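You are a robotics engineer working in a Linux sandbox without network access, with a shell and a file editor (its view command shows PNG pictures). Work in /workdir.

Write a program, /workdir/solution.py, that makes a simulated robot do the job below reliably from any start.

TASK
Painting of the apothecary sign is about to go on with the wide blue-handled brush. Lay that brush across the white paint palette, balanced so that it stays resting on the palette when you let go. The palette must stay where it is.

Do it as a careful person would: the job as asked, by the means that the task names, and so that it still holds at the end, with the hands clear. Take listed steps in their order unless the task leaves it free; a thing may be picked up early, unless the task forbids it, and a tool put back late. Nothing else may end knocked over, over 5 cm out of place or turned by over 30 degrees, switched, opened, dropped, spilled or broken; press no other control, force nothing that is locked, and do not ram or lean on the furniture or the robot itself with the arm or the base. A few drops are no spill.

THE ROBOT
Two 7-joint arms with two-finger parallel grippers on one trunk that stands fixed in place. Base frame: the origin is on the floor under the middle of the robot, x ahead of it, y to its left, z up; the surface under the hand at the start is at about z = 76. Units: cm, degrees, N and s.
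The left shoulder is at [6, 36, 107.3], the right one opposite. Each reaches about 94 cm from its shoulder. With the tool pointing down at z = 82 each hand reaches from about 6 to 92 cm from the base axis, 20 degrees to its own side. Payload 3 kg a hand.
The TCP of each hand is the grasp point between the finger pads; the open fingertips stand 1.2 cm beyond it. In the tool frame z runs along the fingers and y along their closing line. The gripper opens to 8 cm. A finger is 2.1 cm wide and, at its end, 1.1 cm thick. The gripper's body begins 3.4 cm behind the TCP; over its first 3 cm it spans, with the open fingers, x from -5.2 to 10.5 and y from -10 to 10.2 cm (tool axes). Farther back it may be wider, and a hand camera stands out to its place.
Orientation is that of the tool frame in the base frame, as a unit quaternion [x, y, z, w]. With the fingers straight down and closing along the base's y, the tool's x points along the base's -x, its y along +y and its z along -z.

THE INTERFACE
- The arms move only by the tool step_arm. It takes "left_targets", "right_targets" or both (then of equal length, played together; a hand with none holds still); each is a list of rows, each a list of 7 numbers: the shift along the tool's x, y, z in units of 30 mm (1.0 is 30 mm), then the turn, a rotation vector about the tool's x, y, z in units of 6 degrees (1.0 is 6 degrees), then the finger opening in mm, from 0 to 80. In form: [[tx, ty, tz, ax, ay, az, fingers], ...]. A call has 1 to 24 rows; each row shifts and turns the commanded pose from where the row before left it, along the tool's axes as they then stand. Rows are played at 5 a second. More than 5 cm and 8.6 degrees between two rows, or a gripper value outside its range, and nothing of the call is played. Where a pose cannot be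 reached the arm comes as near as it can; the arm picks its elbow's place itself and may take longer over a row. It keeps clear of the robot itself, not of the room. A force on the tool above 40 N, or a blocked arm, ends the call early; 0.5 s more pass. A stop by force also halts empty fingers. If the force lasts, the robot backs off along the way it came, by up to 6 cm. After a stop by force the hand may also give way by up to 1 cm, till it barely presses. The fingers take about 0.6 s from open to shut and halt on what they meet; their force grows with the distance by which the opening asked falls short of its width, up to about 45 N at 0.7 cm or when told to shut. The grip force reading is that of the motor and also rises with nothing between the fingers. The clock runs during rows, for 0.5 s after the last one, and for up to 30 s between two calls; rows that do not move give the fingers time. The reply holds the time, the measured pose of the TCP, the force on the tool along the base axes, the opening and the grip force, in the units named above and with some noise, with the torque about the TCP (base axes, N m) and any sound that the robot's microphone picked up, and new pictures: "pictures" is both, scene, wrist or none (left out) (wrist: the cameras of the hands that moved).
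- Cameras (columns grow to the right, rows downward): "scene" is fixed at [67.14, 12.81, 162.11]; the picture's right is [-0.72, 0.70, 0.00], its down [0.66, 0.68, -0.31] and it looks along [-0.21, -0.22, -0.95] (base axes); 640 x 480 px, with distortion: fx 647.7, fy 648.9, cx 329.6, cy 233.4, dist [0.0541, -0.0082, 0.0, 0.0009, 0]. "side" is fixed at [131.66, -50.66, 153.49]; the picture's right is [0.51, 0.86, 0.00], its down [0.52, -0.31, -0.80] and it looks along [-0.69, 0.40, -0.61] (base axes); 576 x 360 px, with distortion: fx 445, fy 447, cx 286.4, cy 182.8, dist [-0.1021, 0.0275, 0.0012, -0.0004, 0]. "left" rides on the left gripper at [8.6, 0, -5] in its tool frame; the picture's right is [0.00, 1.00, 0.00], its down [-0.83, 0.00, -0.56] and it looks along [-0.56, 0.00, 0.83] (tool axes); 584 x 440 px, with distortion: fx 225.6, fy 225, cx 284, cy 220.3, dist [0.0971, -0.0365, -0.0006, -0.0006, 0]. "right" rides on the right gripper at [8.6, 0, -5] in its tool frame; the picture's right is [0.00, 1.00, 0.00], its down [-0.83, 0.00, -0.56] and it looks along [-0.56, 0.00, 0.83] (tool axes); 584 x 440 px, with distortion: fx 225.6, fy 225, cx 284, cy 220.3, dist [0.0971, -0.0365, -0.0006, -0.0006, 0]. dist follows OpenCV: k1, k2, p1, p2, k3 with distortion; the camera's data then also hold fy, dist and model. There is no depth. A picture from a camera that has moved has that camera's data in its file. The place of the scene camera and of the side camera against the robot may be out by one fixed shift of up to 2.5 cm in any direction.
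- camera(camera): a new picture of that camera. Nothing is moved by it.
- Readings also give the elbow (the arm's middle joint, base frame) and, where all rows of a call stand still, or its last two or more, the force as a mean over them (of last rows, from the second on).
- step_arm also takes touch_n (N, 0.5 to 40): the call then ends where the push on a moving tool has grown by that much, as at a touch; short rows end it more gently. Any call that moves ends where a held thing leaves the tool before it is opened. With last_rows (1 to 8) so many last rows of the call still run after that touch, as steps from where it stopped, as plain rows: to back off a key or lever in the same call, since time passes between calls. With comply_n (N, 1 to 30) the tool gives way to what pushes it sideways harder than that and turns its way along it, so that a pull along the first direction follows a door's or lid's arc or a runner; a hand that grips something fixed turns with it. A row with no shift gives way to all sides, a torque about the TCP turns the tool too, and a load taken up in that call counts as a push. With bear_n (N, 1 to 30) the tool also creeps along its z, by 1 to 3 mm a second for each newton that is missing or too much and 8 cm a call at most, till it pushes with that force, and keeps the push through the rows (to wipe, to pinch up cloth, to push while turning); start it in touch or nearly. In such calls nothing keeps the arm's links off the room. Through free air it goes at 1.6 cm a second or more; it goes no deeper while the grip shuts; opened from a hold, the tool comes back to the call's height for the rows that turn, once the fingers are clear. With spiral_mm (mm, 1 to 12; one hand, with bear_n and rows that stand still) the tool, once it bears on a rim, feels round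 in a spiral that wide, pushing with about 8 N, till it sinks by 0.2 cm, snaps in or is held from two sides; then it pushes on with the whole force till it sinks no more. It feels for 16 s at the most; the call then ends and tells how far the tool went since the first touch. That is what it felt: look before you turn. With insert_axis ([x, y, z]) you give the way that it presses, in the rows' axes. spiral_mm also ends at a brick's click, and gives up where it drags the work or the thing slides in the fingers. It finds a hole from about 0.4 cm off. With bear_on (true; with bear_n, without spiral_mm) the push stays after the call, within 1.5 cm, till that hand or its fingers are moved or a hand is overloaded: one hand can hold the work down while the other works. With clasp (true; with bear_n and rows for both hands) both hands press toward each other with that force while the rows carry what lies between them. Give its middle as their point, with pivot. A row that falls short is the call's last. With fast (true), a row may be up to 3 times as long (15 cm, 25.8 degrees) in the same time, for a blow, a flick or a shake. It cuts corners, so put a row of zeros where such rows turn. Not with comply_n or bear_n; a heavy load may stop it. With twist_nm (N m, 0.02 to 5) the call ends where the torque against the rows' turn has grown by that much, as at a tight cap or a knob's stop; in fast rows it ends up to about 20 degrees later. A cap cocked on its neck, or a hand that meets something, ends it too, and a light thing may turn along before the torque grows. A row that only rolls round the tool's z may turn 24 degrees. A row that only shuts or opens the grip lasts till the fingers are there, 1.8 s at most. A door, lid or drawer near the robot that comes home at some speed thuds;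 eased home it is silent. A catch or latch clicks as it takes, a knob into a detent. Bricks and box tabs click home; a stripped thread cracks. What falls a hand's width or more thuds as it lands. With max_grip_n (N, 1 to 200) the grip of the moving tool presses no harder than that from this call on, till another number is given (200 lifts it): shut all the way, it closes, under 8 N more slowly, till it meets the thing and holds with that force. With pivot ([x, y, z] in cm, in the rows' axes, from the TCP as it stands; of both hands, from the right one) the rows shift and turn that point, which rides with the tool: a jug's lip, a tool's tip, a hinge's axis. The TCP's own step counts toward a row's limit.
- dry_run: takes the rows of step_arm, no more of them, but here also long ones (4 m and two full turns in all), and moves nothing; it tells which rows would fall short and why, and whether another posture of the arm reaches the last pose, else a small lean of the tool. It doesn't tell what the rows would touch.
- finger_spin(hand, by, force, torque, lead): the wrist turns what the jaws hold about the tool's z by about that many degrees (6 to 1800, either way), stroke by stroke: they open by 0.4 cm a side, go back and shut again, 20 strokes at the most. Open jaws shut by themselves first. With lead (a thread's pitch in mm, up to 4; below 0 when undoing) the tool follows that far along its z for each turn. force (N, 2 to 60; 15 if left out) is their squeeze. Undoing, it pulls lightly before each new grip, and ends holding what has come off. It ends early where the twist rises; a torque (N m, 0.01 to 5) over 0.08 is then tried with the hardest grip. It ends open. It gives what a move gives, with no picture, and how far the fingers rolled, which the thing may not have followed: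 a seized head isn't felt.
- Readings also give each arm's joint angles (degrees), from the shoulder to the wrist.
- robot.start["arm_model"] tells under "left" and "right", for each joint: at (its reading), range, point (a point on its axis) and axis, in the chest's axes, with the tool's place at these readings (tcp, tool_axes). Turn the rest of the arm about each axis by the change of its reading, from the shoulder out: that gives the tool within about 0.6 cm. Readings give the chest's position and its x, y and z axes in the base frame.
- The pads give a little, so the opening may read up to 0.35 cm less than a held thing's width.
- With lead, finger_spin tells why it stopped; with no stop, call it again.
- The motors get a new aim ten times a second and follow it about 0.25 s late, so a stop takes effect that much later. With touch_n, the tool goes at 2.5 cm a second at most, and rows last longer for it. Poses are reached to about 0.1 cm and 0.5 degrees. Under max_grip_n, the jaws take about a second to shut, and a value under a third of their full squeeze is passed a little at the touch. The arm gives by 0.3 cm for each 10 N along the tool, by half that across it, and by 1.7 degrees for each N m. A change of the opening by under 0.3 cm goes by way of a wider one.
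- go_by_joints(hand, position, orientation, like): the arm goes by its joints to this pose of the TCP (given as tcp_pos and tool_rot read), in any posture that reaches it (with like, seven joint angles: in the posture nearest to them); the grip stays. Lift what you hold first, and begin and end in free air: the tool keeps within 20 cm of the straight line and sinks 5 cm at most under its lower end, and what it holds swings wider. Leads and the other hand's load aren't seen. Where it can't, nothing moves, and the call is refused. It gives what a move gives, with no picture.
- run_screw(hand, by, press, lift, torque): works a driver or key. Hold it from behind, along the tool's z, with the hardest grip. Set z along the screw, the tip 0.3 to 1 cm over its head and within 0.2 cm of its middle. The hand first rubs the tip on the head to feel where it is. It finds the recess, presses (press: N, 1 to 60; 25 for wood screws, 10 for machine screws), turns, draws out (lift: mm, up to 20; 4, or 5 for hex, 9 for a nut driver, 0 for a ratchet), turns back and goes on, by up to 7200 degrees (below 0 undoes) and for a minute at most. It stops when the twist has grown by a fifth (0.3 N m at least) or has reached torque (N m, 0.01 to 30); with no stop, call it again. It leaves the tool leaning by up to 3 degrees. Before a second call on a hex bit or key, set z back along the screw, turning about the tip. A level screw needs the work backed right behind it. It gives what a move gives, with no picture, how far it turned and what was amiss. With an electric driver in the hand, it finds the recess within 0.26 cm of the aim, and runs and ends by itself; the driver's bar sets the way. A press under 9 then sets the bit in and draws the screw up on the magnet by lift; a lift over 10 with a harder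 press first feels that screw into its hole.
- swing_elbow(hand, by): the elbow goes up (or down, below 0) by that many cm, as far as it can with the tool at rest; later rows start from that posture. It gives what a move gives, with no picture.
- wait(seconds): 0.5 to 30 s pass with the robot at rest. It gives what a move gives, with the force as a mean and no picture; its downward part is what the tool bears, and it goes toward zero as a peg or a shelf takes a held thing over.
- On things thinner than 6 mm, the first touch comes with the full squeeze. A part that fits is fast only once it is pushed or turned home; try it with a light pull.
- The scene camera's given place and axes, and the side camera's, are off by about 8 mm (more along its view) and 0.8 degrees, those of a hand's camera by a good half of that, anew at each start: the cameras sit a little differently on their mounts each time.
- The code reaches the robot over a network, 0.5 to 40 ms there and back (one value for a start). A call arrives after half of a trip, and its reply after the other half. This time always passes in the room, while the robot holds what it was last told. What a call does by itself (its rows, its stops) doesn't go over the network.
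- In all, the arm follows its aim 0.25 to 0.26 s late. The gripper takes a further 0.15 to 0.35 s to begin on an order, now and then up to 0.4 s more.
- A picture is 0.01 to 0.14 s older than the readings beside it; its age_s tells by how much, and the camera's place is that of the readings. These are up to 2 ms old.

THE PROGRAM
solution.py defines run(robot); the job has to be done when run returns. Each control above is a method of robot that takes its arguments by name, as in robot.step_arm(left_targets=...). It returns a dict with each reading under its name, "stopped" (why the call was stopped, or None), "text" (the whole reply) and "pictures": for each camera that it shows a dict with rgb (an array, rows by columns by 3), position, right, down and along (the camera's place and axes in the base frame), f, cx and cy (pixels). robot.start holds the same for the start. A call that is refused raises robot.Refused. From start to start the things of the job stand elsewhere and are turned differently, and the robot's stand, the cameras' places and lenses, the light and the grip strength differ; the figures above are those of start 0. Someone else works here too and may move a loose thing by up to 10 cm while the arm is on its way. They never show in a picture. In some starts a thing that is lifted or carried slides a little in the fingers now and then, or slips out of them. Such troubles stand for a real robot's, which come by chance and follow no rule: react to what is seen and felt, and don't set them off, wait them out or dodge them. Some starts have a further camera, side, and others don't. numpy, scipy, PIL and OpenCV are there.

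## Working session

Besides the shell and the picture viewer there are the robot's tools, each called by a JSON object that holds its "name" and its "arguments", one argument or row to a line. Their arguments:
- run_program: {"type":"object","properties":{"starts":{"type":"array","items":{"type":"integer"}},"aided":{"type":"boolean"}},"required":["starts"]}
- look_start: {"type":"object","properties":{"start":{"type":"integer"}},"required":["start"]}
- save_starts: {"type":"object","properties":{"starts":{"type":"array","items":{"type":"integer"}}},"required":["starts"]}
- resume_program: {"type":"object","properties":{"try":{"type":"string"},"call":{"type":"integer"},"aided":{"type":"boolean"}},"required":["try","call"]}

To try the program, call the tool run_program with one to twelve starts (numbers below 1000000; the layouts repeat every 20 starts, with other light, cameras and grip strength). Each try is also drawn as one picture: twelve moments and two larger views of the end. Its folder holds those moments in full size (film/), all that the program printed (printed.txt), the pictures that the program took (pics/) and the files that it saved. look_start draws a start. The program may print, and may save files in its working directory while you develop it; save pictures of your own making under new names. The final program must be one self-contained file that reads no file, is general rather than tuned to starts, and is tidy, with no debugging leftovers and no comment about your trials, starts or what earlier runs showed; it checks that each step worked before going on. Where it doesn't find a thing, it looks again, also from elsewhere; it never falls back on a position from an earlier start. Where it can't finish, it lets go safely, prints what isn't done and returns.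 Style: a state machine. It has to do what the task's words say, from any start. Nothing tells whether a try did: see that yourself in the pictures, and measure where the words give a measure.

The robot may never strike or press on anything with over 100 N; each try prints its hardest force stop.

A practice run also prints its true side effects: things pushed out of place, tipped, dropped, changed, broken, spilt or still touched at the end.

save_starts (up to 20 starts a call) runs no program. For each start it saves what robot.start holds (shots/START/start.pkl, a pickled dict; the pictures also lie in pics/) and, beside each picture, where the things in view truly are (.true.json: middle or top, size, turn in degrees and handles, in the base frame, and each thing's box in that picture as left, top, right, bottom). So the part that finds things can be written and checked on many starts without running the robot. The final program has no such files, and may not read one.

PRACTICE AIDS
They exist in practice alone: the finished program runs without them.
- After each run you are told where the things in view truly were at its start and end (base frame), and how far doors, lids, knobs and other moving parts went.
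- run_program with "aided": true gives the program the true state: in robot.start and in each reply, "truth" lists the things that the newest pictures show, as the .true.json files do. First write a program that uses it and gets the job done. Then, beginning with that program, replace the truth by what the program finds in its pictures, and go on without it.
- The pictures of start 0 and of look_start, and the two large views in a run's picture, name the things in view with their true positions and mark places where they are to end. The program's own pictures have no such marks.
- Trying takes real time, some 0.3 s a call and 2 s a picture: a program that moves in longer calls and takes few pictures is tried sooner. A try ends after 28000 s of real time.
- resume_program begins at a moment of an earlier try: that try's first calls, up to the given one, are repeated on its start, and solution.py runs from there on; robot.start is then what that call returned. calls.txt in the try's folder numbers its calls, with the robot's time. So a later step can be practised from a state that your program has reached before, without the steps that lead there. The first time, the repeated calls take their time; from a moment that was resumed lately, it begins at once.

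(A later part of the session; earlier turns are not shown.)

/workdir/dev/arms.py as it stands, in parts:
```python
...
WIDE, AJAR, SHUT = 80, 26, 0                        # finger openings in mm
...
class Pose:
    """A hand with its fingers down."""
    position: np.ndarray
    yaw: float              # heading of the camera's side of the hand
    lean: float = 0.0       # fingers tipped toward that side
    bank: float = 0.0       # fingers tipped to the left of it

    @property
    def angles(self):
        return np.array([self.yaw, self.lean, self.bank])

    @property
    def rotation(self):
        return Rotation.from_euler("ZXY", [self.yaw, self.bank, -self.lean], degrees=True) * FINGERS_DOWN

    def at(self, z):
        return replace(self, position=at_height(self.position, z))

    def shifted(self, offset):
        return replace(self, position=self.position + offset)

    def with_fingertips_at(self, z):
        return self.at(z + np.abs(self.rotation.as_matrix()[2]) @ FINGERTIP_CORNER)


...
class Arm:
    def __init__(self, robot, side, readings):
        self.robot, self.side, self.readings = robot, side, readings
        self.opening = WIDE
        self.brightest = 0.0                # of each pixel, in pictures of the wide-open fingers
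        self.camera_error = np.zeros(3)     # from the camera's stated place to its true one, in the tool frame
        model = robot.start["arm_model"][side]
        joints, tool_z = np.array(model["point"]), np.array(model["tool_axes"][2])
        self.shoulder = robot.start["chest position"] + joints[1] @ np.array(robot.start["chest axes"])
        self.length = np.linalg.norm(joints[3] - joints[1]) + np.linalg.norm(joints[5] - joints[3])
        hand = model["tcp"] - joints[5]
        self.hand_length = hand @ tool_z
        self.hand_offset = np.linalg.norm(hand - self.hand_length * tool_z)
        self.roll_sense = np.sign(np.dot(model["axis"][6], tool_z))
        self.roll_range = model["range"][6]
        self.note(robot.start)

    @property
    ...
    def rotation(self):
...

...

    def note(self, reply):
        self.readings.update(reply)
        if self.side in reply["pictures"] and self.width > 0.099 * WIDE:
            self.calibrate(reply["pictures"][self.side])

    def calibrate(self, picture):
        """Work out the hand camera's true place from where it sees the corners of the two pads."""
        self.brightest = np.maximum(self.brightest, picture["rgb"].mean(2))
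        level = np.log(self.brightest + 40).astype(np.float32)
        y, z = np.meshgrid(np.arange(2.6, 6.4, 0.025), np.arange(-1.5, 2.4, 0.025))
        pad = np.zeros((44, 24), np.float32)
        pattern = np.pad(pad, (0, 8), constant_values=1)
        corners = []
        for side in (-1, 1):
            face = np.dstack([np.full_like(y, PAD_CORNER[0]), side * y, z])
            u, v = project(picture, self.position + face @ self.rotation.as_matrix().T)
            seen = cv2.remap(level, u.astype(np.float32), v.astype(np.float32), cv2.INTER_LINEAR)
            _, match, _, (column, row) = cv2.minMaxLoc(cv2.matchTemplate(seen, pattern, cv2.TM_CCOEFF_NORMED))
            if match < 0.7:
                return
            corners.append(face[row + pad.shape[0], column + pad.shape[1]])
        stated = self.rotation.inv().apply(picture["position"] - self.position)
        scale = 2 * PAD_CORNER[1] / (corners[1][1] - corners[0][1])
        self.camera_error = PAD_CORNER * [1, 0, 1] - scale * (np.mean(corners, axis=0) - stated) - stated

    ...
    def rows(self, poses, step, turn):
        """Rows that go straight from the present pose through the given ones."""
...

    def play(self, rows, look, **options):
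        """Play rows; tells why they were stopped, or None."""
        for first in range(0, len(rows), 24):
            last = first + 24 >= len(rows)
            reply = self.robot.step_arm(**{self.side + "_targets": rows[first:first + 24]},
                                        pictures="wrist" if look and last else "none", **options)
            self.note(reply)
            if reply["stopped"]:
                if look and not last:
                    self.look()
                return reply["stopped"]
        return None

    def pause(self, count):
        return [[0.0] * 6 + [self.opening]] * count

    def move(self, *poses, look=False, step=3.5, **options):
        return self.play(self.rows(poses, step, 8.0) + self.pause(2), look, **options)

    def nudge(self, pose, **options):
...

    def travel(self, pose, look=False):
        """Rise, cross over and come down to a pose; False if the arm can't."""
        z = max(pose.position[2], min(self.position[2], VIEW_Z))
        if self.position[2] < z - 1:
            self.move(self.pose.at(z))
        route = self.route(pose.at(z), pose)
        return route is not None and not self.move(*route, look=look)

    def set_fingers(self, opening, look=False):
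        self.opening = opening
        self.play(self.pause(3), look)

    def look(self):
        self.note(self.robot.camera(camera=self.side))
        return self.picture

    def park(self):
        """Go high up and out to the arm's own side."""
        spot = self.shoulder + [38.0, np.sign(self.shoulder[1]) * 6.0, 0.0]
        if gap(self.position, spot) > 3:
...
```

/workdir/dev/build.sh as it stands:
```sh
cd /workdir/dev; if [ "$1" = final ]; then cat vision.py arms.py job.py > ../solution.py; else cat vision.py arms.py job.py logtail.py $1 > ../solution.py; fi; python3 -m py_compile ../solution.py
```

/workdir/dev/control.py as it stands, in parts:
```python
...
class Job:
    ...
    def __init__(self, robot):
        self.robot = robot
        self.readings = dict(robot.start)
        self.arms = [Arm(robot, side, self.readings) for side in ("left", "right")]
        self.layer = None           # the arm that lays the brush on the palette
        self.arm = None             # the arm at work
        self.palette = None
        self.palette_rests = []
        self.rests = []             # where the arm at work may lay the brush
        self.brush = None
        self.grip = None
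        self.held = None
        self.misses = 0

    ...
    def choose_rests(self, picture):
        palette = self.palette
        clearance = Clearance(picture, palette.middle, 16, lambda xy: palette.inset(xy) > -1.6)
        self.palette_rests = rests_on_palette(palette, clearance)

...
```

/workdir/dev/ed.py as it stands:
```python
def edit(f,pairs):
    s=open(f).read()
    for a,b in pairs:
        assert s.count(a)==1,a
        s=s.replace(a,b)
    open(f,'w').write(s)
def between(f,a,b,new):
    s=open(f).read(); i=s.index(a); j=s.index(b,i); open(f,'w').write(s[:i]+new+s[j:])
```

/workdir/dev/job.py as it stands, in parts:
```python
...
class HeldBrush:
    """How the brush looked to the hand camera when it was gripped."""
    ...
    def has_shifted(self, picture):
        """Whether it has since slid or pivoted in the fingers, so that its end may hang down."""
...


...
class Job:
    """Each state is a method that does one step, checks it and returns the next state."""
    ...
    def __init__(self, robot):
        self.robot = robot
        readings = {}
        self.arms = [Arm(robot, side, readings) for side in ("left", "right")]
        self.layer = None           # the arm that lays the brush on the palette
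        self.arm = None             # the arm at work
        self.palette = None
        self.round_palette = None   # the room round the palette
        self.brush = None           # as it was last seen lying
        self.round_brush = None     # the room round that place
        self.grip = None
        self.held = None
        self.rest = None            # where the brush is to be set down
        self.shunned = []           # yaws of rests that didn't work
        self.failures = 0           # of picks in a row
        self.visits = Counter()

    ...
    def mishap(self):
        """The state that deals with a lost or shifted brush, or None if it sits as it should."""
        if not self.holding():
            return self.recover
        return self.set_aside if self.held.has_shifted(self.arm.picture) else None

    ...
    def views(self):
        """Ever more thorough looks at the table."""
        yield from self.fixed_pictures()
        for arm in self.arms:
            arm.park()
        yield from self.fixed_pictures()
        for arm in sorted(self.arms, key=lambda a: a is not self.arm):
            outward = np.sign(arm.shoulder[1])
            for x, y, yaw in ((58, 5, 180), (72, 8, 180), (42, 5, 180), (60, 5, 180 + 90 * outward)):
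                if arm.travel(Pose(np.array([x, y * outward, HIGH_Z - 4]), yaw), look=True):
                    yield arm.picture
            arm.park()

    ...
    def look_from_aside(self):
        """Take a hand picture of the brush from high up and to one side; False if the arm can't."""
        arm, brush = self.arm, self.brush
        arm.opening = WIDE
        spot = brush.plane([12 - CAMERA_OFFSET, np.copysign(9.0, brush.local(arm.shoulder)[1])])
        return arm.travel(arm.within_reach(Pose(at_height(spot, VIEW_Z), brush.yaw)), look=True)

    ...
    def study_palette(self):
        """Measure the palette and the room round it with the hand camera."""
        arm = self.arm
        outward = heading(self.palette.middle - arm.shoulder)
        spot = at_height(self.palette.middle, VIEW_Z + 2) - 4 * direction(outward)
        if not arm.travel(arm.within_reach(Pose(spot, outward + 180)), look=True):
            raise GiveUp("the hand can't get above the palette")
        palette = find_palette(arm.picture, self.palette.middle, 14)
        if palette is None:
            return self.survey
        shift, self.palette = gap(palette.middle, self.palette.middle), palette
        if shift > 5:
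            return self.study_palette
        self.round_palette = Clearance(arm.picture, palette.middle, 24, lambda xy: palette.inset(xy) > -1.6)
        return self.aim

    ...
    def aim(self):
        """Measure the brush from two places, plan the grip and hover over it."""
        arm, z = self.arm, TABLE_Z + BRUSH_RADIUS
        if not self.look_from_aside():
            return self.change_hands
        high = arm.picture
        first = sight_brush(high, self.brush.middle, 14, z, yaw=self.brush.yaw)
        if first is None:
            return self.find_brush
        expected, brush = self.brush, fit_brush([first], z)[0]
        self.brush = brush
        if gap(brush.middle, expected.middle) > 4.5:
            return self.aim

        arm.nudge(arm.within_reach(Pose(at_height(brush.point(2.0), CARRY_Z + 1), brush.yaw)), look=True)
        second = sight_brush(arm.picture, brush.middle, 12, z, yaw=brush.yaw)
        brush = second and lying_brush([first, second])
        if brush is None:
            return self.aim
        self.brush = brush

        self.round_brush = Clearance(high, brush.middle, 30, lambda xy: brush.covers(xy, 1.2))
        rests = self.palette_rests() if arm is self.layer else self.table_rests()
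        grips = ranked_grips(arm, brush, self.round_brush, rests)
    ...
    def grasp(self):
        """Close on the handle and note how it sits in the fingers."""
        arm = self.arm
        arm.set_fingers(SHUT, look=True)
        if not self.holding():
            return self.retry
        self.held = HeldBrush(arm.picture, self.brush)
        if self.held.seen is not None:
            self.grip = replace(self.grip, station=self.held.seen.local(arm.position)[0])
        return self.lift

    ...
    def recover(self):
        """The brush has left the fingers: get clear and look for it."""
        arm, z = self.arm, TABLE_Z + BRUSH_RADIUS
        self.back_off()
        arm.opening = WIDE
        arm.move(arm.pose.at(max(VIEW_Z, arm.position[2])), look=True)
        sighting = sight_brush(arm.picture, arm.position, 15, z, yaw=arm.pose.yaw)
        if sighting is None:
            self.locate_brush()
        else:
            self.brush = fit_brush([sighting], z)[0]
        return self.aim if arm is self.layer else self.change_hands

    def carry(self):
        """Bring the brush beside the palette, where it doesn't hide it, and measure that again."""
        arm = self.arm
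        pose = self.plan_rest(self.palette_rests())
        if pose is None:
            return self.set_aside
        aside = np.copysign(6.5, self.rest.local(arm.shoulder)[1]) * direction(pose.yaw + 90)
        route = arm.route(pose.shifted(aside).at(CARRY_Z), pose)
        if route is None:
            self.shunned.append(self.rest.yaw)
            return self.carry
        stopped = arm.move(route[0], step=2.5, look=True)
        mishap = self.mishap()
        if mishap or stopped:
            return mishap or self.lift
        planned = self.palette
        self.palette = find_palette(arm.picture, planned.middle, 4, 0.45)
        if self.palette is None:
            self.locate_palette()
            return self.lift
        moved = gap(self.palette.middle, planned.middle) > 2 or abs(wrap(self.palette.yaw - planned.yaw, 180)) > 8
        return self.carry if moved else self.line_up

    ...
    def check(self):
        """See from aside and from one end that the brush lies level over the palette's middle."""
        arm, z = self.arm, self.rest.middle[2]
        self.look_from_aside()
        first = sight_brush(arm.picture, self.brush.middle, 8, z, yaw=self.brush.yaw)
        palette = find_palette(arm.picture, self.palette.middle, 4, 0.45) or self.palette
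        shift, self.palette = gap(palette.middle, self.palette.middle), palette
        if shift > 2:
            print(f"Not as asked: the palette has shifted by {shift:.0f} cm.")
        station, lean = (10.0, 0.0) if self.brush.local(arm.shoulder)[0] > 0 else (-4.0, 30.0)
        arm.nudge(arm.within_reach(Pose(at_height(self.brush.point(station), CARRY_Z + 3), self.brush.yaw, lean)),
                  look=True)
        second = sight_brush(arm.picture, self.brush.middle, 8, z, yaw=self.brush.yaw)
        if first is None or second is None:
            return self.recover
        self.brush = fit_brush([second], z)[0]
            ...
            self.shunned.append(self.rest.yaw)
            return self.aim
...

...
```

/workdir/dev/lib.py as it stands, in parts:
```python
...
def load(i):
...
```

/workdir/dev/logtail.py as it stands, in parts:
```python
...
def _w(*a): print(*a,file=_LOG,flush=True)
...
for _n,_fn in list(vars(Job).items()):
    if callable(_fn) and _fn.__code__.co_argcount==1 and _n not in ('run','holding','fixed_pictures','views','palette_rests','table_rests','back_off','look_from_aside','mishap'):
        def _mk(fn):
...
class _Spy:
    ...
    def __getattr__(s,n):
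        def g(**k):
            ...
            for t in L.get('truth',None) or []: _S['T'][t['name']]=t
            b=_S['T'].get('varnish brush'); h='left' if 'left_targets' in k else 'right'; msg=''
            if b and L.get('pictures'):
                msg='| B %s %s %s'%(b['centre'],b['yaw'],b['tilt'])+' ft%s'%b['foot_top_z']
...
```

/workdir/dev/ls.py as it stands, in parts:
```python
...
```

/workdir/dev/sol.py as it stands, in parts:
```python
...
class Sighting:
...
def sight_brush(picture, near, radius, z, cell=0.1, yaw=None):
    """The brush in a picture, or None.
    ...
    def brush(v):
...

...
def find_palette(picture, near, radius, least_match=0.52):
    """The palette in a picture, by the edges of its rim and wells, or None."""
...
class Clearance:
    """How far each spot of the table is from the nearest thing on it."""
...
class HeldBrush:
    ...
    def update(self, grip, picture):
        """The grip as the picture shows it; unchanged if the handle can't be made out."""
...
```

```bash
cd /workdir/dev; grep -l "STATE change_hands" ../runs/*/log.txt; python3 - <<'E'
from lib import *
for i in range(20):
    T=load(i)[1]; b=T['varnish brush']; p=T['paint palette']
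    print(i,b['centre'][:2],b['yaw'],p['centre'][:2],p['yaw'],end=' | ')
E
sh build.sh
```

```text
../runs/012_start55/log.txt
../runs/016_start72/log.txt
../runs/017_start66/log.txt
0 [50.6, 5.5] -17.0 [74.3, -8.8] -90.0 | 1 [56.0, -3.5] -88.0 [84.3, -8.8] -90.0 | 2 [48.2, -6.9] -87.0 [74.3, -13.8] -90.0 | 3 [56.6, 9.7] -169.0 [79.3, -8.8] -90.0 | 4 [53.3, -2.0] 175.0 [74.3, -8.8] -90.0 | 5 [54.0, -7.2] -67.0 [79.3, -8.8] -90.0 | 6 [48.6, -6.8] 65.0 [74.3, -13.8] -90.0 | 7 [62.4, 9.0] 42.0 [79.3, -3.8] -90.0 | 8 [55.4, -3.8] 11.0 [81.0, -15.4] 85.0 | 9 [59.0, 4.0] -74.0 [84.3, -8.8] -90.0 | 10 [56.6, -8.1] -90.0 [79.3, -8.8] -90.0 | 11 [58.4, 9.0] -46.0 [86.4, -6.2] -1.0 | 12 [55.8, 3.7] 80.0 [79.3, -3.8] -90.0 | 13 [61.1, -4.2] -104.0 [84.3, -8.8] -90.0 | 14 [52.4, -9.1] 63.0 [79.3, -13.8] -90.0 | 15 [62.6, 8.5] -171.0 [79.3, -3.8] -90.0 | 16 [50.8, 2.5] 84.0 [74.3, -8.8] -90.0 | 17 [59.9, 6.9] -178.0 [79.2, -10.5] 173.0 | 18 [56.2, 12.1] -176.0 [74.3, -8.8] -90.0 | 19 [55.6, 2.7] 18.0 [79.3, -8.8] -90.0 | 
```

{"name": "run_program", "arguments": {
  "starts": [90,91,92,93,94,95,96,97,98,99],
  "aided": true
}}

```text
start 90: the program ran to its end; ended at 61 s after 32 calls; force stops 0; side effects: none; picture: runs/022_start90/film.png
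truly, at the start (base frame, cm): varnish brush middle [56.6, -8.1, 76.7], turned -90.0 degrees; paint palette middle [79.3, -8.8, 76.6], turned -90.0 degrees; tube cap middle [54.8, 19.2, 78.4], turned 93.0 degrees; lamp black paint tube middle [63.1, 19.6, 77.3], turned 93.0 degrees; tube cap middle [55.3, 29.5, 78.4], turned 87.0 degrees; antique gold paint tube middle [63.6, 29.0, 77.3], turned 87.0 degrees; terry rag middle [65.7, -12.0, 76.9]; tube cap middle [54.3, 36.3, 78.4], turned 92.0 degrees; copper paint tube middle [62.6, 36.7, 77.3], turned 92.0 degrees; apothecary sign middle [73.6, -36.1, 76.6], turned -90.0 degrees; felt scrap middle [84.0, 3.6, 77.2]; flat paint brush middle [58.8, -54.6, 76.7], turned 63.0 degrees; felt sheet middle [76.0, -36.7, 76.1]; tube cap middle [54.8, 45.0, 78.4], turned 90.0 degrees; olive green paint tube middle [63.1, 45.0, 77.3], turned 90.0 degrees; detail brush middle [83.0, 36.0, 76.3], turned -86.0 degrees
truly, at the end (base frame, cm): varnish brush middle [79.3, -9.1, 77.9], turned -40.0 degrees; paint palette middle [79.3, -8.8, 76.6], turned -90.0 degrees; tube cap middle [54.8, 45.0, 78.4], turned 90.0 degrees; tube cap middle [54.3, 36.3, 78.4], turned 92.0 degrees; tube cap middle [55.3, 29.5, 78.4], turned 87.0 degrees; olive green paint tube middle [63.1, 45.0, 77.3], turned 90.0 degrees; copper paint tube middle [62.6, 36.7, 77.3], turned 92.0 degrees; flat paint brush middle [58.8, -54.6, 76.7], turned 63.0 degrees; antique gold paint tube middle [63.6, 29.0, 77.3], turned 87.0 degrees; tube cap middle [62.7, -57.5, 78.4], turned 92.0 degrees; tube cap middle [54.8, 19.2, 78.4], turned 93.0 degrees; lamp black paint tube middle [63.1, 19.6, 77.3], turned 93.0 degrees; apothecary sign middle [73.6,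 -36.1, 76.6], turned -90.0 degrees; pearl grey paint tube middle [71.0, -57.3, 77.3], turned 92.0 degrees; felt sheet middle [76.0, -36.7, 76.1]
The brush rests across the palette.

start 91: the program ran to its end; ended at 70 s after 33 calls; force stops 0; side effects: none; picture: runs/022_start91/film.png
truly, at the start (base frame, cm): varnish brush middle [58.4, 9.0, 76.7], turned -46.0 degrees; paint palette middle [86.4, -6.2, 76.6], turned -1.0 degrees; tube cap middle [59.8, 24.2, 78.4], turned 93.0 degrees; lamp black paint tube middle [68.1, 24.6, 77.3], turned 93.0 degrees; tube cap middle [60.3, 34.5, 78.4], turned 87.0 degrees; antique gold paint tube middle [68.6, 34.0, 77.3], turned 87.0 degrees; tube cap middle [59.3, 41.3, 78.4], turned 92.0 degrees; copper paint tube middle [67.6, 41.6, 77.3], turned 92.0 degrees; apothecary sign middle [78.6, -31.1, 76.6], turned -90.0 degrees; flat paint brush middle [63.8, -49.6, 76.7], turned 63.0 degrees; felt sheet middle [81.0, -31.7, 76.1]; terry rag middle [70.7, -7.0, 76.9]; tube cap middle [67.7, -52.5, 78.4], turned 92.0 degrees; tube cap middle [59.8, 50.0, 78.4], turned 90.0 degrees; felt scrap middle [89.0, 8.6, 77.2]; olive green paint tube middle [68.1, 50.0, 77.3], turned 90.0 degrees
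truly, at the end (base frame, cm): varnish brush middle [86.6, -6.1, 77.9], turned 22.0 degrees; paint palette middle [86.4, -6.2, 76.6], turned -1.0 degrees; tube cap middle [59.3, 41.3, 78.4], turned 92.0 degrees; tube cap middle [59.8, 50.0, 78.4], turned 90.0 degrees; tube cap middle [60.3, 34.5, 78.4], turned 87.0 degrees; copper paint tube middle [67.6, 41.6, 77.3], turned 92.0 degrees; tube cap middle [59.8, 24.2, 78.4], turned 93.0 degrees; flat paint brush middle [63.8, -49.6, 76.7], turned 63.0 degrees; olive green paint tube middle [68.1, 50.0, 77.3], turned 90.0 degrees; antique gold paint tube middle [68.6, 34.0, 77.3], turned 87.0 degrees; tube cap middle [67.7, -52.5, 78.4], turned 92.0 degrees; lamp black paint tube middle [68.1, 24.6, 77.3], turned 93.0 degrees; pearl grey paint tube middle [76.0, -52.3, 77.3], turned 92.0 degrees
The brush rests across the palette.

start 92: the program ran to its end; ended at 67 s after 33 calls; force stops 0; side effects: none; picture: runs/022_start92/film.png
truly, at the start (base frame, cm): varnish brush middle [55.8, 3.7, 76.7], turned 80.0 degrees; paint palette middle [79.3, -3.8, 76.6], turned -90.0 degrees; tube cap middle [54.8, 24.2, 78.4], turned 93.0 degrees; tube cap middle [55.3, 34.5, 78.4], turned 87.0 degrees; lamp black paint tube middle [63.1, 24.6, 77.3], turned 93.0 degrees; tube cap middle [54.3, 41.3, 78.4], turned 92.0 degrees; antique gold paint tube middle [63.6, 34.0, 77.3], turned 87.0 degrees; copper paint tube middle [62.6, 41.7, 77.3], turned 92.0 degrees; tube cap middle [54.8, 50.0, 78.4], turned 90.0 degrees; terry rag middle [65.7, -7.0, 76.9]; apothecary sign middle [73.6, -31.1, 76.6], turned -90.0 degrees; olive green paint tube middle [63.1, 50.0, 77.3], turned 90.0 degrees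; flat paint brush middle [58.8, -49.6, 76.7], turned 63.0 degrees; felt sheet middle [76.0, -31.7, 76.1]; tube cap middle [62.7, -52.5, 78.4], turned 92.0 degrees; pearl grey paint tube middle [71.0, -52.3, 77.3], turned 92.0 degrees
truly, at the end (base frame, cm): varnish brush middle [79.1, -3.8, 77.9], turned -38.0 degrees; paint palette middle [79.3, -3.8, 76.6], turned -90.0 degrees; tube cap middle [54.3, 41.3, 78.4], turned 92.0 degrees; tube cap middle [54.8, 50.0, 78.4], turned 90.0 degrees; tube cap middle [55.3, 34.5, 78.4], turned 87.0 degrees; copper paint tube middle [62.6, 41.7, 77.3], turned 92.0 degrees; flat paint brush middle [58.8, -49.6, 76.7], turned 63.0 degrees; tube cap middle [54.8, 24.2, 78.4], turned 93.0 degrees; olive green paint tube middle [63.1, 50.0, 77.3], turned 90.0 degrees; antique gold paint tube middle [63.6, 34.0, 77.3], turned 87.0 degrees; tube cap middle [62.7, -52.5, 78.4], turned 92.0 degrees; lamp black paint tube middle [63.1, 24.6, 77.3], turned 93.0 degrees; pearl grey paint tube middle [71.0, -52.3, 77.3], turned 92.0 degrees; apothecary sign middle [73.6, -31.1, 76.6], turned -90.0 degrees
The brush rests across the palette.

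start 93: the program ran to its end; ended at 62 s after 33 calls; force stops 0; side effects: none; picture: runs/022_start93/film.png
truly, at the start (base frame, cm): varnish brush middle [61.1, -4.2, 76.7], turned -104.0 degrees; paint palette middle [84.3, -8.8, 76.6], turned -90.0 degrees; tube cap middle [60.3, 29.5, 78.4], turned 87.0 degrees; tube cap middle [59.8, 19.2, 78.4], turned 93.0 degrees; antique gold paint tube middle [68.6, 29.0, 77.3], turned 87.0 degrees; lamp black paint tube middle [68.1, 19.6, 77.3], turned 93.0 degrees; tube cap middle [59.3, 36.3, 78.4], turned 92.0 degrees; copper paint tube middle [67.6, 36.6, 77.3], turned 92.0 degrees; tube cap middle [59.8, 45.0, 78.4], turned 90.0 degrees; olive green paint tube middle [68.1, 45.0, 77.3], turned 90.0 degrees; apothecary sign middle [78.6, -36.1, 76.6], turned -90.0 degrees; detail brush middle [88.0, 36.0, 76.3], turned -86.0 degrees; terry rag middle [70.7, -12.0, 76.9]; flat paint brush middle [63.8, -54.6, 76.7], turned 63.0 degrees; felt sheet middle [81.0, -36.7, 76.1]; tube cap middle [67.7, -57.5, 78.4], turned 92.0 degrees
truly, at the end (base frame, cm): varnish brush middle [84.1, -8.7, 77.9], turned -34.0 degrees; paint palette middle [84.3, -8.8, 76.6], turned -90.0 degrees; tube cap middle [59.8, 45.0, 78.4], turned 90.0 degrees; tube cap middle [59.3, 36.3, 78.4], turned 92.0 degrees; tube cap middle [60.3, 29.5, 78.4], turned 87.0 degrees; copper paint tube middle [67.6, 36.6, 77.3], turned 92.0 degrees; olive green paint tube middle [68.1, 45.0, 77.3], turned 90.0 degrees; flat paint brush middle [63.8, -54.6, 76.7], turned 63.0 degrees; tube cap middle [59.8, 19.2, 78.4], turned 93.0 degrees; antique gold paint tube middle [68.6, 29.0, 77.3], turned 87.0 degrees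; tube cap middle [67.7, -57.5, 78.4], turned 92.0 degrees; lamp black paint tube middle [68.1, 19.6, 77.3], turned 93.0 degrees; pearl grey paint tube middle [76.0, -57.3, 77.3], turned 92.0 degrees; apothecary sign middle [78.6, -36.1, 76.6], turned -90.0 degrees
The brush rests across the palette.

start 94: the program ran to its end; ended at 67 s after 35 calls; force stops 0; side effects: none; picture: runs/022_start94/film.png
truly, at the start (base frame, cm): varnish brush middle [52.4, -9.1, 76.7], turned 63.0 degrees; paint palette middle [79.3, -13.8, 76.6], turned -90.0 degrees; lamp black paint tube middle [63.1, 14.6, 77.3], turned 93.0 degrees; apothecary sign middle [73.6, -41.1, 76.6], turned -90.0 degrees; flat paint brush middle [58.8, -59.6, 76.7], turned 63.0 degrees; tube cap middle [54.8, 14.2, 78.4], turned 93.0 degrees; antique gold paint tube middle [63.6, 24.0, 77.3], turned 87.0 degrees; tube cap middle [55.3, 24.5, 78.4], turned 87.0 degrees; felt sheet middle [76.0, -41.7, 76.1]; terry rag middle [65.7, -17.0, 76.9]; tube cap middle [62.7, -62.5, 78.4], turned 92.0 degrees; copper paint tube middle [62.6, 31.7, 77.3], turned 92.0 degrees; tube cap middle [54.3, 31.3, 78.4], turned 92.0 degrees; pearl grey paint tube middle [71.0, -62.3, 77.3], turned 92.0 degrees; felt scrap middle [84.0, -1.4, 77.2]; detail brush middle [83.0, 31.0, 76.3], turned -86.0 degrees
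truly, at the end (base frame, cm): varnish brush middle [79.4, -13.9, 77.9], turned -38.0 degrees; paint palette middle [79.3, -13.8, 76.6], turned -90.0 degrees; tube cap middle [54.8, 40.0, 78.4], turned 90.0 degrees; tube cap middle [54.3, 31.3, 78.4], turned 92.0 degrees; olive green paint tube middle [63.1, 40.0, 77.3], turned 90.0 degrees; tube cap middle [55.3, 24.5, 78.4], turned 87.0 degrees; copper paint tube middle [62.6, 31.7, 77.3], turned 92.0 degrees; flat paint brush middle [58.8, -59.6, 76.7], turned 63.0 degrees; antique gold paint tube middle [63.6, 24.0, 77.3], turned 87.0 degrees; tube cap middle [62.7, -62.5, 78.4], turned 92.0 degrees; tube cap middle [54.8, 14.2, 78.4], turned 93.0 degrees; apothecary sign middle [73.6, -41.1, 76.6], turned -90.0 degrees; lamp black paint tube middle [63.1, 14.6, 77.3], turned 93.0 degrees; pearl grey paint tube middle [71.0, -62.3, 77.3], turned 92.0 degrees; felt sheet middle [76.0, -41.7, 76.1]; terry rag middle [65.7, -17.0, 76.9]
The brush rests across the palette.

start 95: the program ran to its end; ended at 63 s after 33 calls; force stops 0; side effects: none; picture: runs/022_start95/film.png
truly, at the start (base frame, cm): varnish brush middle [62.6, 8.5, 76.7], turned -171.0 degrees; paint palette middle [79.3, -3.8, 76.6], turned -90.0 degrees; tube cap middle [54.8, 24.2, 78.4], turned 93.0 degrees; lamp black paint tube middle [63.1, 24.6, 77.3], turned 93.0 degrees; tube cap middle [55.3, 34.5, 78.4], turned 87.0 degrees; antique gold paint tube middle [63.6, 34.0, 77.3], turned 87.0 degrees; tube cap middle [54.3, 41.3, 78.4], turned 92.0 degrees; copper paint tube middle [62.6, 41.7, 77.3], turned 92.0 degrees; terry rag middle [65.7, -7.0, 76.9]; tube cap middle [54.8, 50.0, 78.4], turned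 90.0 degrees; olive green paint tube middle [63.1, 50.0, 77.3], turned 90.0 degrees; apothecary sign middle [73.6, -31.1, 76.6], turned -90.0 degrees; felt scrap middle [84.0, 8.6, 77.2]; felt sheet middle [76.0, -31.7, 76.1]; detail brush middle [83.0, 41.0, 76.3], turned -86.0 degrees; flat paint brush middle [58.8, -49.6, 76.7], turned 63.0 degrees
truly, at the end (base frame, cm): varnish brush middle [79.4, -4.1, 77.9], turned -40.0 degrees; paint palette middle [79.3, -3.8, 76.6], turned -90.0 degrees; tube cap middle [54.3, 41.3, 78.4], turned 92.0 degrees; tube cap middle [55.3, 34.5, 78.4], turned 87.0 degrees; tube cap middle [54.8, 50.0, 78.4], turned 90.0 degrees; copper paint tube middle [62.6, 41.7, 77.3], turned 92.0 degrees; flat paint brush middle [58.8, -49.6, 76.7], turned 63.0 degrees; tube cap middle [54.8, 24.2, 78.4], turned 93.0 degrees; olive green paint tube middle [63.1, 50.0, 77.3], turned 90.0 degrees; tube cap middle [62.7, -52.5, 78.4], turned 92.0 degrees; antique gold paint tube middle [63.6, 34.0, 77.3], turned 87.0 degrees; lamp black paint tube middle [63.1, 24.6, 77.3], turned 93.0 degrees; pearl grey paint tube middle [71.0, -52.3, 77.3], turned 92.0 degrees; apothecary sign middle [73.6, -31.1, 76.6], turned -90.0 degrees; felt sheet middle [76.0, -31.7, 76.1]
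The brush rests across the palette.

start 96: the program ran to its end; ended at 159 s after 89 calls; force stops 0; side effects: none; picture: runs/022_start96/film.png
truly, at the start (base frame, cm): varnish brush middle [50.8, 2.5, 76.7], turned 84.0 degrees; paint palette middle [74.3, -8.8, 76.6], turned -90.0 degrees; tube cap middle [49.8, 19.2, 78.4], turned 93.0 degrees; apothecary sign middle [68.6, -36.1, 76.6], turned -90.0 degrees; tube cap middle [50.3, 29.5, 78.4], turned 87.0 degrees; terry rag middle [60.7, -12.0, 76.9]; felt sheet middle [71.0, -36.7, 76.1]; lamp black paint tube middle [58.1, 19.6, 77.3], turned 93.0 degrees; antique gold paint tube middle [58.6, 29.0, 77.3], turned 87.0 degrees; tube cap middle [49.3, 36.3, 78.4], turned 92.0 degrees; copper paint tube middle [57.6, 36.7, 77.3], turned 92.0 degrees; flat paint brush middle [53.8, -54.6, 76.7], turned 63.0 degrees; tube cap middle [49.8, 45.0, 78.4], turned 90.0 degrees; tube cap middle [57.7, -57.5, 78.4], turned 92.0 degrees; olive green paint tube middle [58.1, 45.0, 77.3], turned 90.0 degrees; pearl grey paint tube middle [66.0, -57.3, 77.3], turned 92.0 degrees
truly, at the end (base frame, cm): varnish brush middle [74.3, -9.0, 77.9], turned -40.0 degrees; paint palette middle [74.3, -8.8, 76.6], turned -90.0 degrees; tube cap middle [49.8, 45.0, 78.4], turned 90.0 degrees; tube cap middle [49.3, 36.3, 78.4], turned 92.0 degrees; tube cap middle [50.3, 29.5, 78.4], turned 87.0 degrees; olive green paint tube middle [58.1, 45.0, 77.3], turned 90.0 degrees; copper paint tube middle [57.6, 36.7, 77.3], turned 92.0 degrees; flat paint brush middle [53.8, -54.6, 76.7], turned 63.0 degrees; antique gold paint tube middle [58.6, 29.0, 77.3], turned 87.0 degrees; tube cap middle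 [57.7, -57.5, 78.4], turned 92.0 degrees; tube cap middle [49.8, 19.2, 78.4], turned 93.0 degrees; apothecary sign middle [68.6, -36.1, 76.6], turned -90.0 degrees; pearl grey paint tube middle [66.0, -57.3, 77.3], turned 92.0 degrees; lamp black paint tube middle [58.1, 19.6, 77.3], turned 93.0 degrees; felt sheet middle [71.0, -36.7, 76.1]; terry rag middle [60.7, -12.0, 76.9]
The brush rests across the palette.

start 97: the program ran to its end; ended at 56 s after 31 calls; force stops 0; side effects: none; picture: runs/022_start97/film.png
truly, at the start (base frame, cm): varnish brush middle [59.9, 6.9, 76.7], turned -178.0 degrees; paint palette middle [79.2, -10.5, 76.6], turned 173.0 degrees; lamp black paint tube middle [63.1, 19.6, 77.3], turned 93.0 degrees; tube cap middle [54.8, 19.2, 78.4], turned 93.0 degrees; antique gold paint tube middle [63.6, 29.0, 77.3], turned 87.0 degrees; terry rag middle [65.7, -12.0, 76.9]; tube cap middle [55.3, 29.5, 78.4], turned 87.0 degrees; apothecary sign middle [73.6, -36.1, 76.6], turned -90.0 degrees; felt sheet middle [76.0, -36.7, 76.1]; copper paint tube middle [62.6, 36.7, 77.3], turned 92.0 degrees; tube cap middle [54.3, 36.3, 78.4], turned 92.0 degrees; flat paint brush middle [58.8, -54.6, 76.7], turned 63.0 degrees; olive green paint tube middle [63.1, 45.0, 77.3], turned 90.0 degrees; detail brush middle [83.0, 36.0, 76.3], turned -86.0 degrees; felt scrap middle [84.0, 3.6, 77.2]; tube cap middle [54.8, 45.0, 78.4], turned 90.0 degrees
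truly, at the end (base frame, cm): varnish brush middle [79.2, -10.3, 77.9], turned -140.0 degrees; paint palette middle [79.2, -10.5, 76.6], turned 173.0 degrees; tube cap middle [54.8, 45.0, 78.4], turned 90.0 degrees; tube cap middle [54.3, 36.3, 78.4], turned 92.0 degrees; tube cap middle [55.3, 29.5, 78.4], turned 87.0 degrees; olive green paint tube middle [63.1, 45.0, 77.3], turned 90.0 degrees; copper paint tube middle [62.6, 36.7, 77.3], turned 92.0 degrees; flat paint brush middle [58.8, -54.6, 76.7], turned 63.0 degrees; antique gold paint tube middle [63.6, 29.0, 77.3], turned 87.0 degrees; tube cap middle [62.7, -57.5, 78.4], turned 92.0 degrees; tube cap middle [54.8, 19.2, 78.4], turned 93.0 degrees; lamp black paint tube middle [63.1, 19.6, 77.3], turned 93.0 degrees; apothecary sign middle [73.6, -36.1, 76.6], turned -90.0 degrees; pearl grey paint tube middle [71.0, -57.3, 77.3], turned 92.0 degrees; felt sheet middle [76.0, -36.7, 76.1]
The brush rests across the palette.

start 98: the program ran to its end; ended at 57 s after 32 calls; force stops 0; side effects: none; picture: runs/022_start98/film.png
truly, at the start (base frame, cm): varnish brush middle [56.2, 12.1, 76.7], turned -176.0 degrees; paint palette middle [74.3, -8.8, 76.6], turned -90.0 degrees; tube cap middle [49.8, 19.2, 78.4], turned 93.0 degrees; tube cap middle [50.3, 29.5, 78.4], turned 87.0 degrees; lamp black paint tube middle [58.1, 19.6, 77.3], turned 93.0 degrees; terry rag middle [60.7, -12.0, 76.9]; antique gold paint tube middle [58.6, 29.0, 77.3], turned 87.0 degrees; tube cap middle [49.3, 36.3, 78.4], turned 92.0 degrees; apothecary sign middle [68.6, -36.1, 76.6], turned -90.0 degrees; copper paint tube middle [57.6, 36.7, 77.3], turned 92.0 degrees; felt sheet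 middle [71.0, -36.7, 76.1]; tube cap middle [49.8, 45.0, 78.4], turned 90.0 degrees; olive green paint tube middle [58.1, 45.0, 77.3], turned 90.0 degrees; lattice medallion middle [87.1, -20.4, 76.2], turned -90.0 degrees; letter y middle [88.6, -23.1, 76.2], turned -90.0 degrees; letter a middle [89.4, -19.6, 76.2], turned -90.0 degrees
truly, at the end (base frame, cm): varnish brush middle [74.1, -8.9, 77.9], turned 133.0 degrees; paint palette middle [74.3, -8.8, 76.6], turned -90.0 degrees; tube cap middle [49.8, 45.0, 78.4], turned 90.0 degrees; tube cap middle [49.3, 36.3, 78.4], turned 92.0 degrees; tube cap middle [50.3, 29.5, 78.4], turned 87.0 degrees; olive green paint tube middle [58.1, 45.0, 77.3], turned 90.0 degrees; copper paint tube middle [57.6, 36.7, 77.3], turned 92.0 degrees; flat paint brush middle [53.8, -54.6, 76.7], turned 63.0 degrees; antique gold paint tube middle [58.6, 29.0, 77.3], turned 87.0 degrees; tube cap middle [57.7, -57.5, 78.4], turned 92.0 degrees; tube cap middle [49.8, 19.2, 78.4], turned 93.0 degrees; apothecary sign middle [68.6, -36.1, 76.6], turned -90.0 degrees; lamp black paint tube middle [58.1, 19.6, 77.3], turned 93.0 degrees; pearl grey paint tube middle [66.0, -57.3, 77.3], turned 92.0 degrees; felt sheet middle [71.0, -36.7, 76.1]
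The brush rests across the palette.

start 99: the program ran to its end; ended at 81 s after 44 calls; force stops 0; side effects: none; picture: runs/022_start99/film.png
truly, at the start (base frame, cm): varnish brush middle [55.6, 2.7, 76.7], turned 18.0 degrees; paint palette middle [79.3, -8.8, 76.6], turned -90.0 degrees; tube cap middle [55.3, 29.5, 78.4], turned 87.0 degrees; antique gold paint tube middle [63.6, 29.0, 77.3], turned 87.0 degrees; tube cap middle [54.8, 19.2, 78.4], turned 93.0 degrees; tube cap middle [54.3, 36.3, 78.4], turned 92.0 degrees; lamp black paint tube middle [63.1, 19.6, 77.3], turned 93.0 degrees; copper paint tube middle [62.6, 36.7, 77.3], turned 92.0 degrees; tube cap middle [54.8, 45.0, 78.4], turned 90.0 degrees; olive green paint tube middle [63.1, 45.0, 77.3], turned 90.0 degrees; terry rag middle [65.7, -12.0, 76.9]; detail brush middle [83.0, 36.0, 76.3], turned -86.0 degrees; apothecary sign middle [73.6, -36.1, 76.6], turned -90.0 degrees; felt scrap middle [84.0, 3.6, 77.2]; felt sheet middle [76.0, -36.7, 76.1]; stirring stick middle [92.5, 38.0, 76.1], turned -84.0 degrees
truly, at the end (base frame, cm): varnish brush middle [79.5, -8.8, 77.9], turned -36.0 degrees; paint palette middle [79.3, -8.8, 76.6], turned -90.0 degrees; tube cap middle [54.8, 45.0, 78.4], turned 90.0 degrees; tube cap middle [54.3, 36.3, 78.4], turned 92.0 degrees; tube cap middle [55.3, 29.5, 78.4], turned 87.0 degrees; olive green paint tube middle [63.1, 45.0, 77.3], turned 90.0 degrees; copper paint tube middle [62.6, 36.7, 77.3], turned 92.0 degrees; flat paint brush middle [58.8, -54.6, 76.7], turned 63.0 degrees; antique gold paint tube middle [63.6, 29.0, 77.3], turned 87.0 degrees; tube cap middle [62.7, -57.5, 78.4], turned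 92.0 degrees; tube cap middle [54.8, 19.2, 78.4], turned 93.0 degrees; lamp black paint tube middle [63.1, 19.6, 77.3], turned 93.0 degrees; apothecary sign middle [73.6, -36.1, 76.6], turned -90.0 degrees; pearl grey paint tube middle [71.0, -57.3, 77.3], turned 92.0 degrees; felt sheet middle [76.0, -36.7, 76.1]
The brush rests across the palette.
```

```bash
cd /workdir/dev; python3 ls.py 022 | sed 's/rolls \[\]//' | cut -c1-230
```

```text
90 aim reac gras lift carr line lowe chec fini ['-2.00 l0']
        end [ 0.  -0.3  1.3] -40.0 tilt 0 | held 1.22 t0 2. 0. 0.7 ; 1.22 t0 2.1 0. 0.8 ; 1.22 t1 2. -0. 0.7 ; 1.22 t0 2.1 -0.1 0.8 F 33.1
91 aim reac gras lift carr line lowe chec fini ['-3.00 l12']
        end [0.2 0.1 1.3] 22.0 tilt 0 | held 1.3 t0 2.9 -0. 1.5 ; 1.3 t0 2.9 -0. 1.6 ; 1.3 t1 2.8 0. 1.5 ; 1.3 t0 2.8 -0. 1.6 F 23.3
92 aim reac gras lift carr line lowe chec fini ['-2.00 l0']
        end [-0.2  0.   1.3] -38.0 tilt 0 | held 1.26 t1 1.9 0. 0.8 ; 1.26 t1 1.8 0. 0.8 ; 1.26 t1 1.8 0. 0.7 ; 1.26 t1 1.8 -0. 0.8 F 31.6
93 aim reac gras lift carr line lowe chec fini ['-3.00 l12']
        end [-0.2  0.1  1.3] -34.0 tilt 0 | held 1.26 t0 2.7 0. 1.5 ; 1.26 t0 2.7 0. 1.5 ; 1.26 t0 2.7 0. 1.5 ; 1.26 t0 2.7 0. 1.6 F 41.1
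94 aim reac gras lift carr line lowe chec fini ['-1.00 l0']
        end [ 0.1 -0.1  1.3] -38.0 tilt 0 | held 1.29 t2 0.9 0. 0.7 ; 1.29 t2 0.9 -0. 0.7 ; 1.29 t2 0.9 0. 0.7 ; 1.29 t2 0.9 -0.1 0.7 F 33.1
95 aim reac gras lift carr line lowe chec fini ['-3.00 l0']
        end [ 0.1 -0.3  1.3] -40.0 tilt 0 | held 1.25 t2 3.1 -0. 0.7 ; 1.25 t2 3.1 0. 0.7 ; 1.24 t2 3.1 0. 0.7 ; 1.24 t2 3.1 0. 0.7 F 36.4
96 aim reac gras lift carr line set_ put_ reco aim reac gras lift reco aim reac gras lift carr reco aim reac gras lift carr line lowe chec fini ['-2.00 l0', '-1.00 l0', '-2.00 l0', '-2.00 l0']
        end [ 0.  -0.2  1.3] -40.0 tilt 144 | held 1.25 t1 2.1 -0. 0.8 ; 1.23 t14 2.1 0.1 0.8 ; 1.23 t14 2.1 0. 0.8 ; 1.21 t18 2.4 -0. 1. ; 1.23 t1 1.3 0. 0.7 ; 1.25 t146 2.2 -0. 0.8 ; 1.25 t146 2.1 0. 0.7 ; 1.24 t146 2.1 -0. 0.7 
    ! 7 -85.6 w 0.03 26.4 fz -0.7 | B [48.5, -0.6, 76.7] -85.0 145 ft[75.3, 78.1] in tool [-7.2  1.2  7.8] row 9 (right hand): the held thing left the tool 
97 aim reac gras lift carr line lowe chec fini ['-1.00 l0']
        end [0.  0.2 1.3] -140.0 tilt 0 | held 1.29 t1 1.1 0. 0.7 ; 1.29 t1 1.1 -0. 0.8 ; 1.29 t2 1.1 0. 0.7 ; 1.29 t2 1.1 -0. 0.7 F 26.9
98 aim reac gras lift carr line lowe chec fini ['-2.00 l0']
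        end [-0.2 -0.1  1.3] 133.0 tilt 0 | held 1.26 t0 2. 0. 0.7 ; 1.26 t0 2.1 0. 0.7 ; 1.21 t17 2.2 0. 0.9 ; 1.21 t18 2.1 -0. 0.9 F 27.0
99 aim reac retr aim aim reac gras lift carr line lowe chec fini ['-1.00 l0']
        end [0.2 0.  1.3] -36.0 tilt 0 | held 1.29 t1 1.2 0.1 0.7 ; 1.29 t1 1.2 -0. 0.7 ; 1.29 t1 1.2 0. 0.8 ; 1.29 t1 1.2 0.1 0.8 F 42.0
```

```bash
cd /workdir/dev; cp arms.py arms_v4.py; cp job.py job_v4.py; python3 - <<'E'
from ed import *
import re
edit('arms.py',[
('''    @property
    def picture(self):
        """The newest picture of the hand camera, its place corrected."""
        picture = self.readings["pictures"][self.side]
        return dict(picture, position=picture["position"] + self.rotation.apply(self.camera_error))

''',''),
('''    def note(self, reply):
        self.readings.update(reply)
        if self.side in reply["pictures"] and self.width > 0.099 * WIDE:
            self.calibrate(reply["pictures"][self.side])

''','''    def look(self):
        """A new picture by the hand camera, its place corrected."""
        picture = self.robot.camera(camera=self.side)["pictures"][self.side]
        self.calibrate(picture)
        return dict(picture, position=picture["position"] + self.rotation.apply(self.camera_error))

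'''),
('''        self.note(robot.start)
''','''        self.calibrate(robot.start["pictures"][side])
'''),
('''        """Work out the hand camera's true place from where it sees the corners of the two pads."""
''','''        """Work out the hand camera's true place from where it sees the corners of the wide-open pads."""
        if self.width < 0.099 * WIDE:
            return
'''),
('''    def look(self):
        self.note(self.robot.camera(camera=self.side))
        return self.picture

''',''),
('''    def move(self, *poses, look=False, step=3.5, **options):
        return self.play(self.rows(poses, step, 8.0) + self.pause(2), look, **options)
''','''    def move(self, *poses, step=3.5, **options):
        return self.play(self.rows(poses, step, 8.0) + self.pause(2), **options)
'''),
('def travel(self, pose, look=False):','def travel(self, pose):'),
('not self.move(*route, look=look)','not self.move(*route)'),
('''    def set_fingers(self, opening, look=False):
        self.opening = opening
        self.play(self.pause(3), look)
''','''    def set_fingers(self, opening):
        self.opening = opening
        self.play(self.pause(3))
'''),
])
between('arms.py','    def play(self','    def pause','''    def play(self, rows, **options):
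        """Play rows; tells why they were stopped, or None."""
        for first in range(0, len(rows), 24):
            reply = self.robot.step_arm(**{self.side + "_targets": rows[first:first + 24]}, pictures="none", **options)
            self.readings.update(reply)
            if reply["stopped"]:
                return reply["stopped"]
        return None

''')
s=open('job.py').read()
s=re.sub(r',\s*look=True','',s)
open('job.py','w').write(s)
edit('job.py',[
('        readings = {}\n','        readings = dict(robot.start)\n'),
('> 0.6\n\n','> 0.8\n\n'),
('self.held.has_shifted(self.arm.picture)','self.held.has_shifted(self.arm.look())'),
('yield arm.picture','yield arm.look()'),
('''        """Take a hand picture of the brush from high up and to one side; False if the arm can't."""''',
 '''        """Bring the hand camera high above the brush and to one side; False if the arm can't."""'''),
('''        palette = find_palette(arm.picture, self.palette.middle, 14)
''','''        picture = arm.look()
        palette = find_palette(picture, self.palette.middle, 14)
'''),
('Clearance(arm.picture, palette.middle','Clearance(picture, palette.middle'),
('high = arm.picture','high = arm.look()'),
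('sight_brush(arm.picture, brush.middle, 12','sight_brush(arm.look(), brush.middle, 12'),
('HeldBrush(arm.picture,','HeldBrush(arm.look(),'),
('sight_brush(arm.picture, arm.position','sight_brush(arm.look(), arm.position'),
('find_palette(arm.picture, planned.middle','find_palette(arm.look(), planned.middle'),
('''        first = sight_brush(arm.picture, self.brush.middle, 8, z, yaw=self.brush.yaw)
        palette = find_palette(arm.picture, self''','''        high = arm.look()
        first = sight_brush(high, self.brush.middle, 8, z, yaw=self.brush.yaw)
        palette = find_palette(high, self'''),
('second = sight_brush(arm.picture, self.brush.middle, 8','second = sight_brush(arm.look(), self.brush.middle, 8'),
])
s=open('job.py').read().replace('look_from_aside','move_aside'); open('job.py','w').write(s)
edit('logtail.py',[("'look_from_aside'","'move_aside'"),
("""h='left' if 'left_targets' in k else 'right'; msg=''
""","""h='left' if 'left_targets' in k or k.get('camera')=='left' else 'right'; msg=''
            if n=='step_arm': _S['last']=L
            elif k.get('camera') in('left','right') and 'last' in _S: L=dict(_S['last'],**L); L['stopped']=None; L['sound']='(pic)'
""")])
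E
grep -n "\.picture\|look=" arms.py job.py
cat > hook_relay.py <<'E'

_orig_aim=Job.aim
def aim(self):
    if not _S.get('did'):
        _S['did']=1; _w('HOOK relay'); return self.change_hands
    return _orig_aim(self)
Job.aim=aim
E
sh build.sh hook_relay.py
```

```text
job.py:82:        self.picture = picture
job.py:89:        now = track_brush(dict(self.picture, rgb=picture["rgb"]), self.seen)
```

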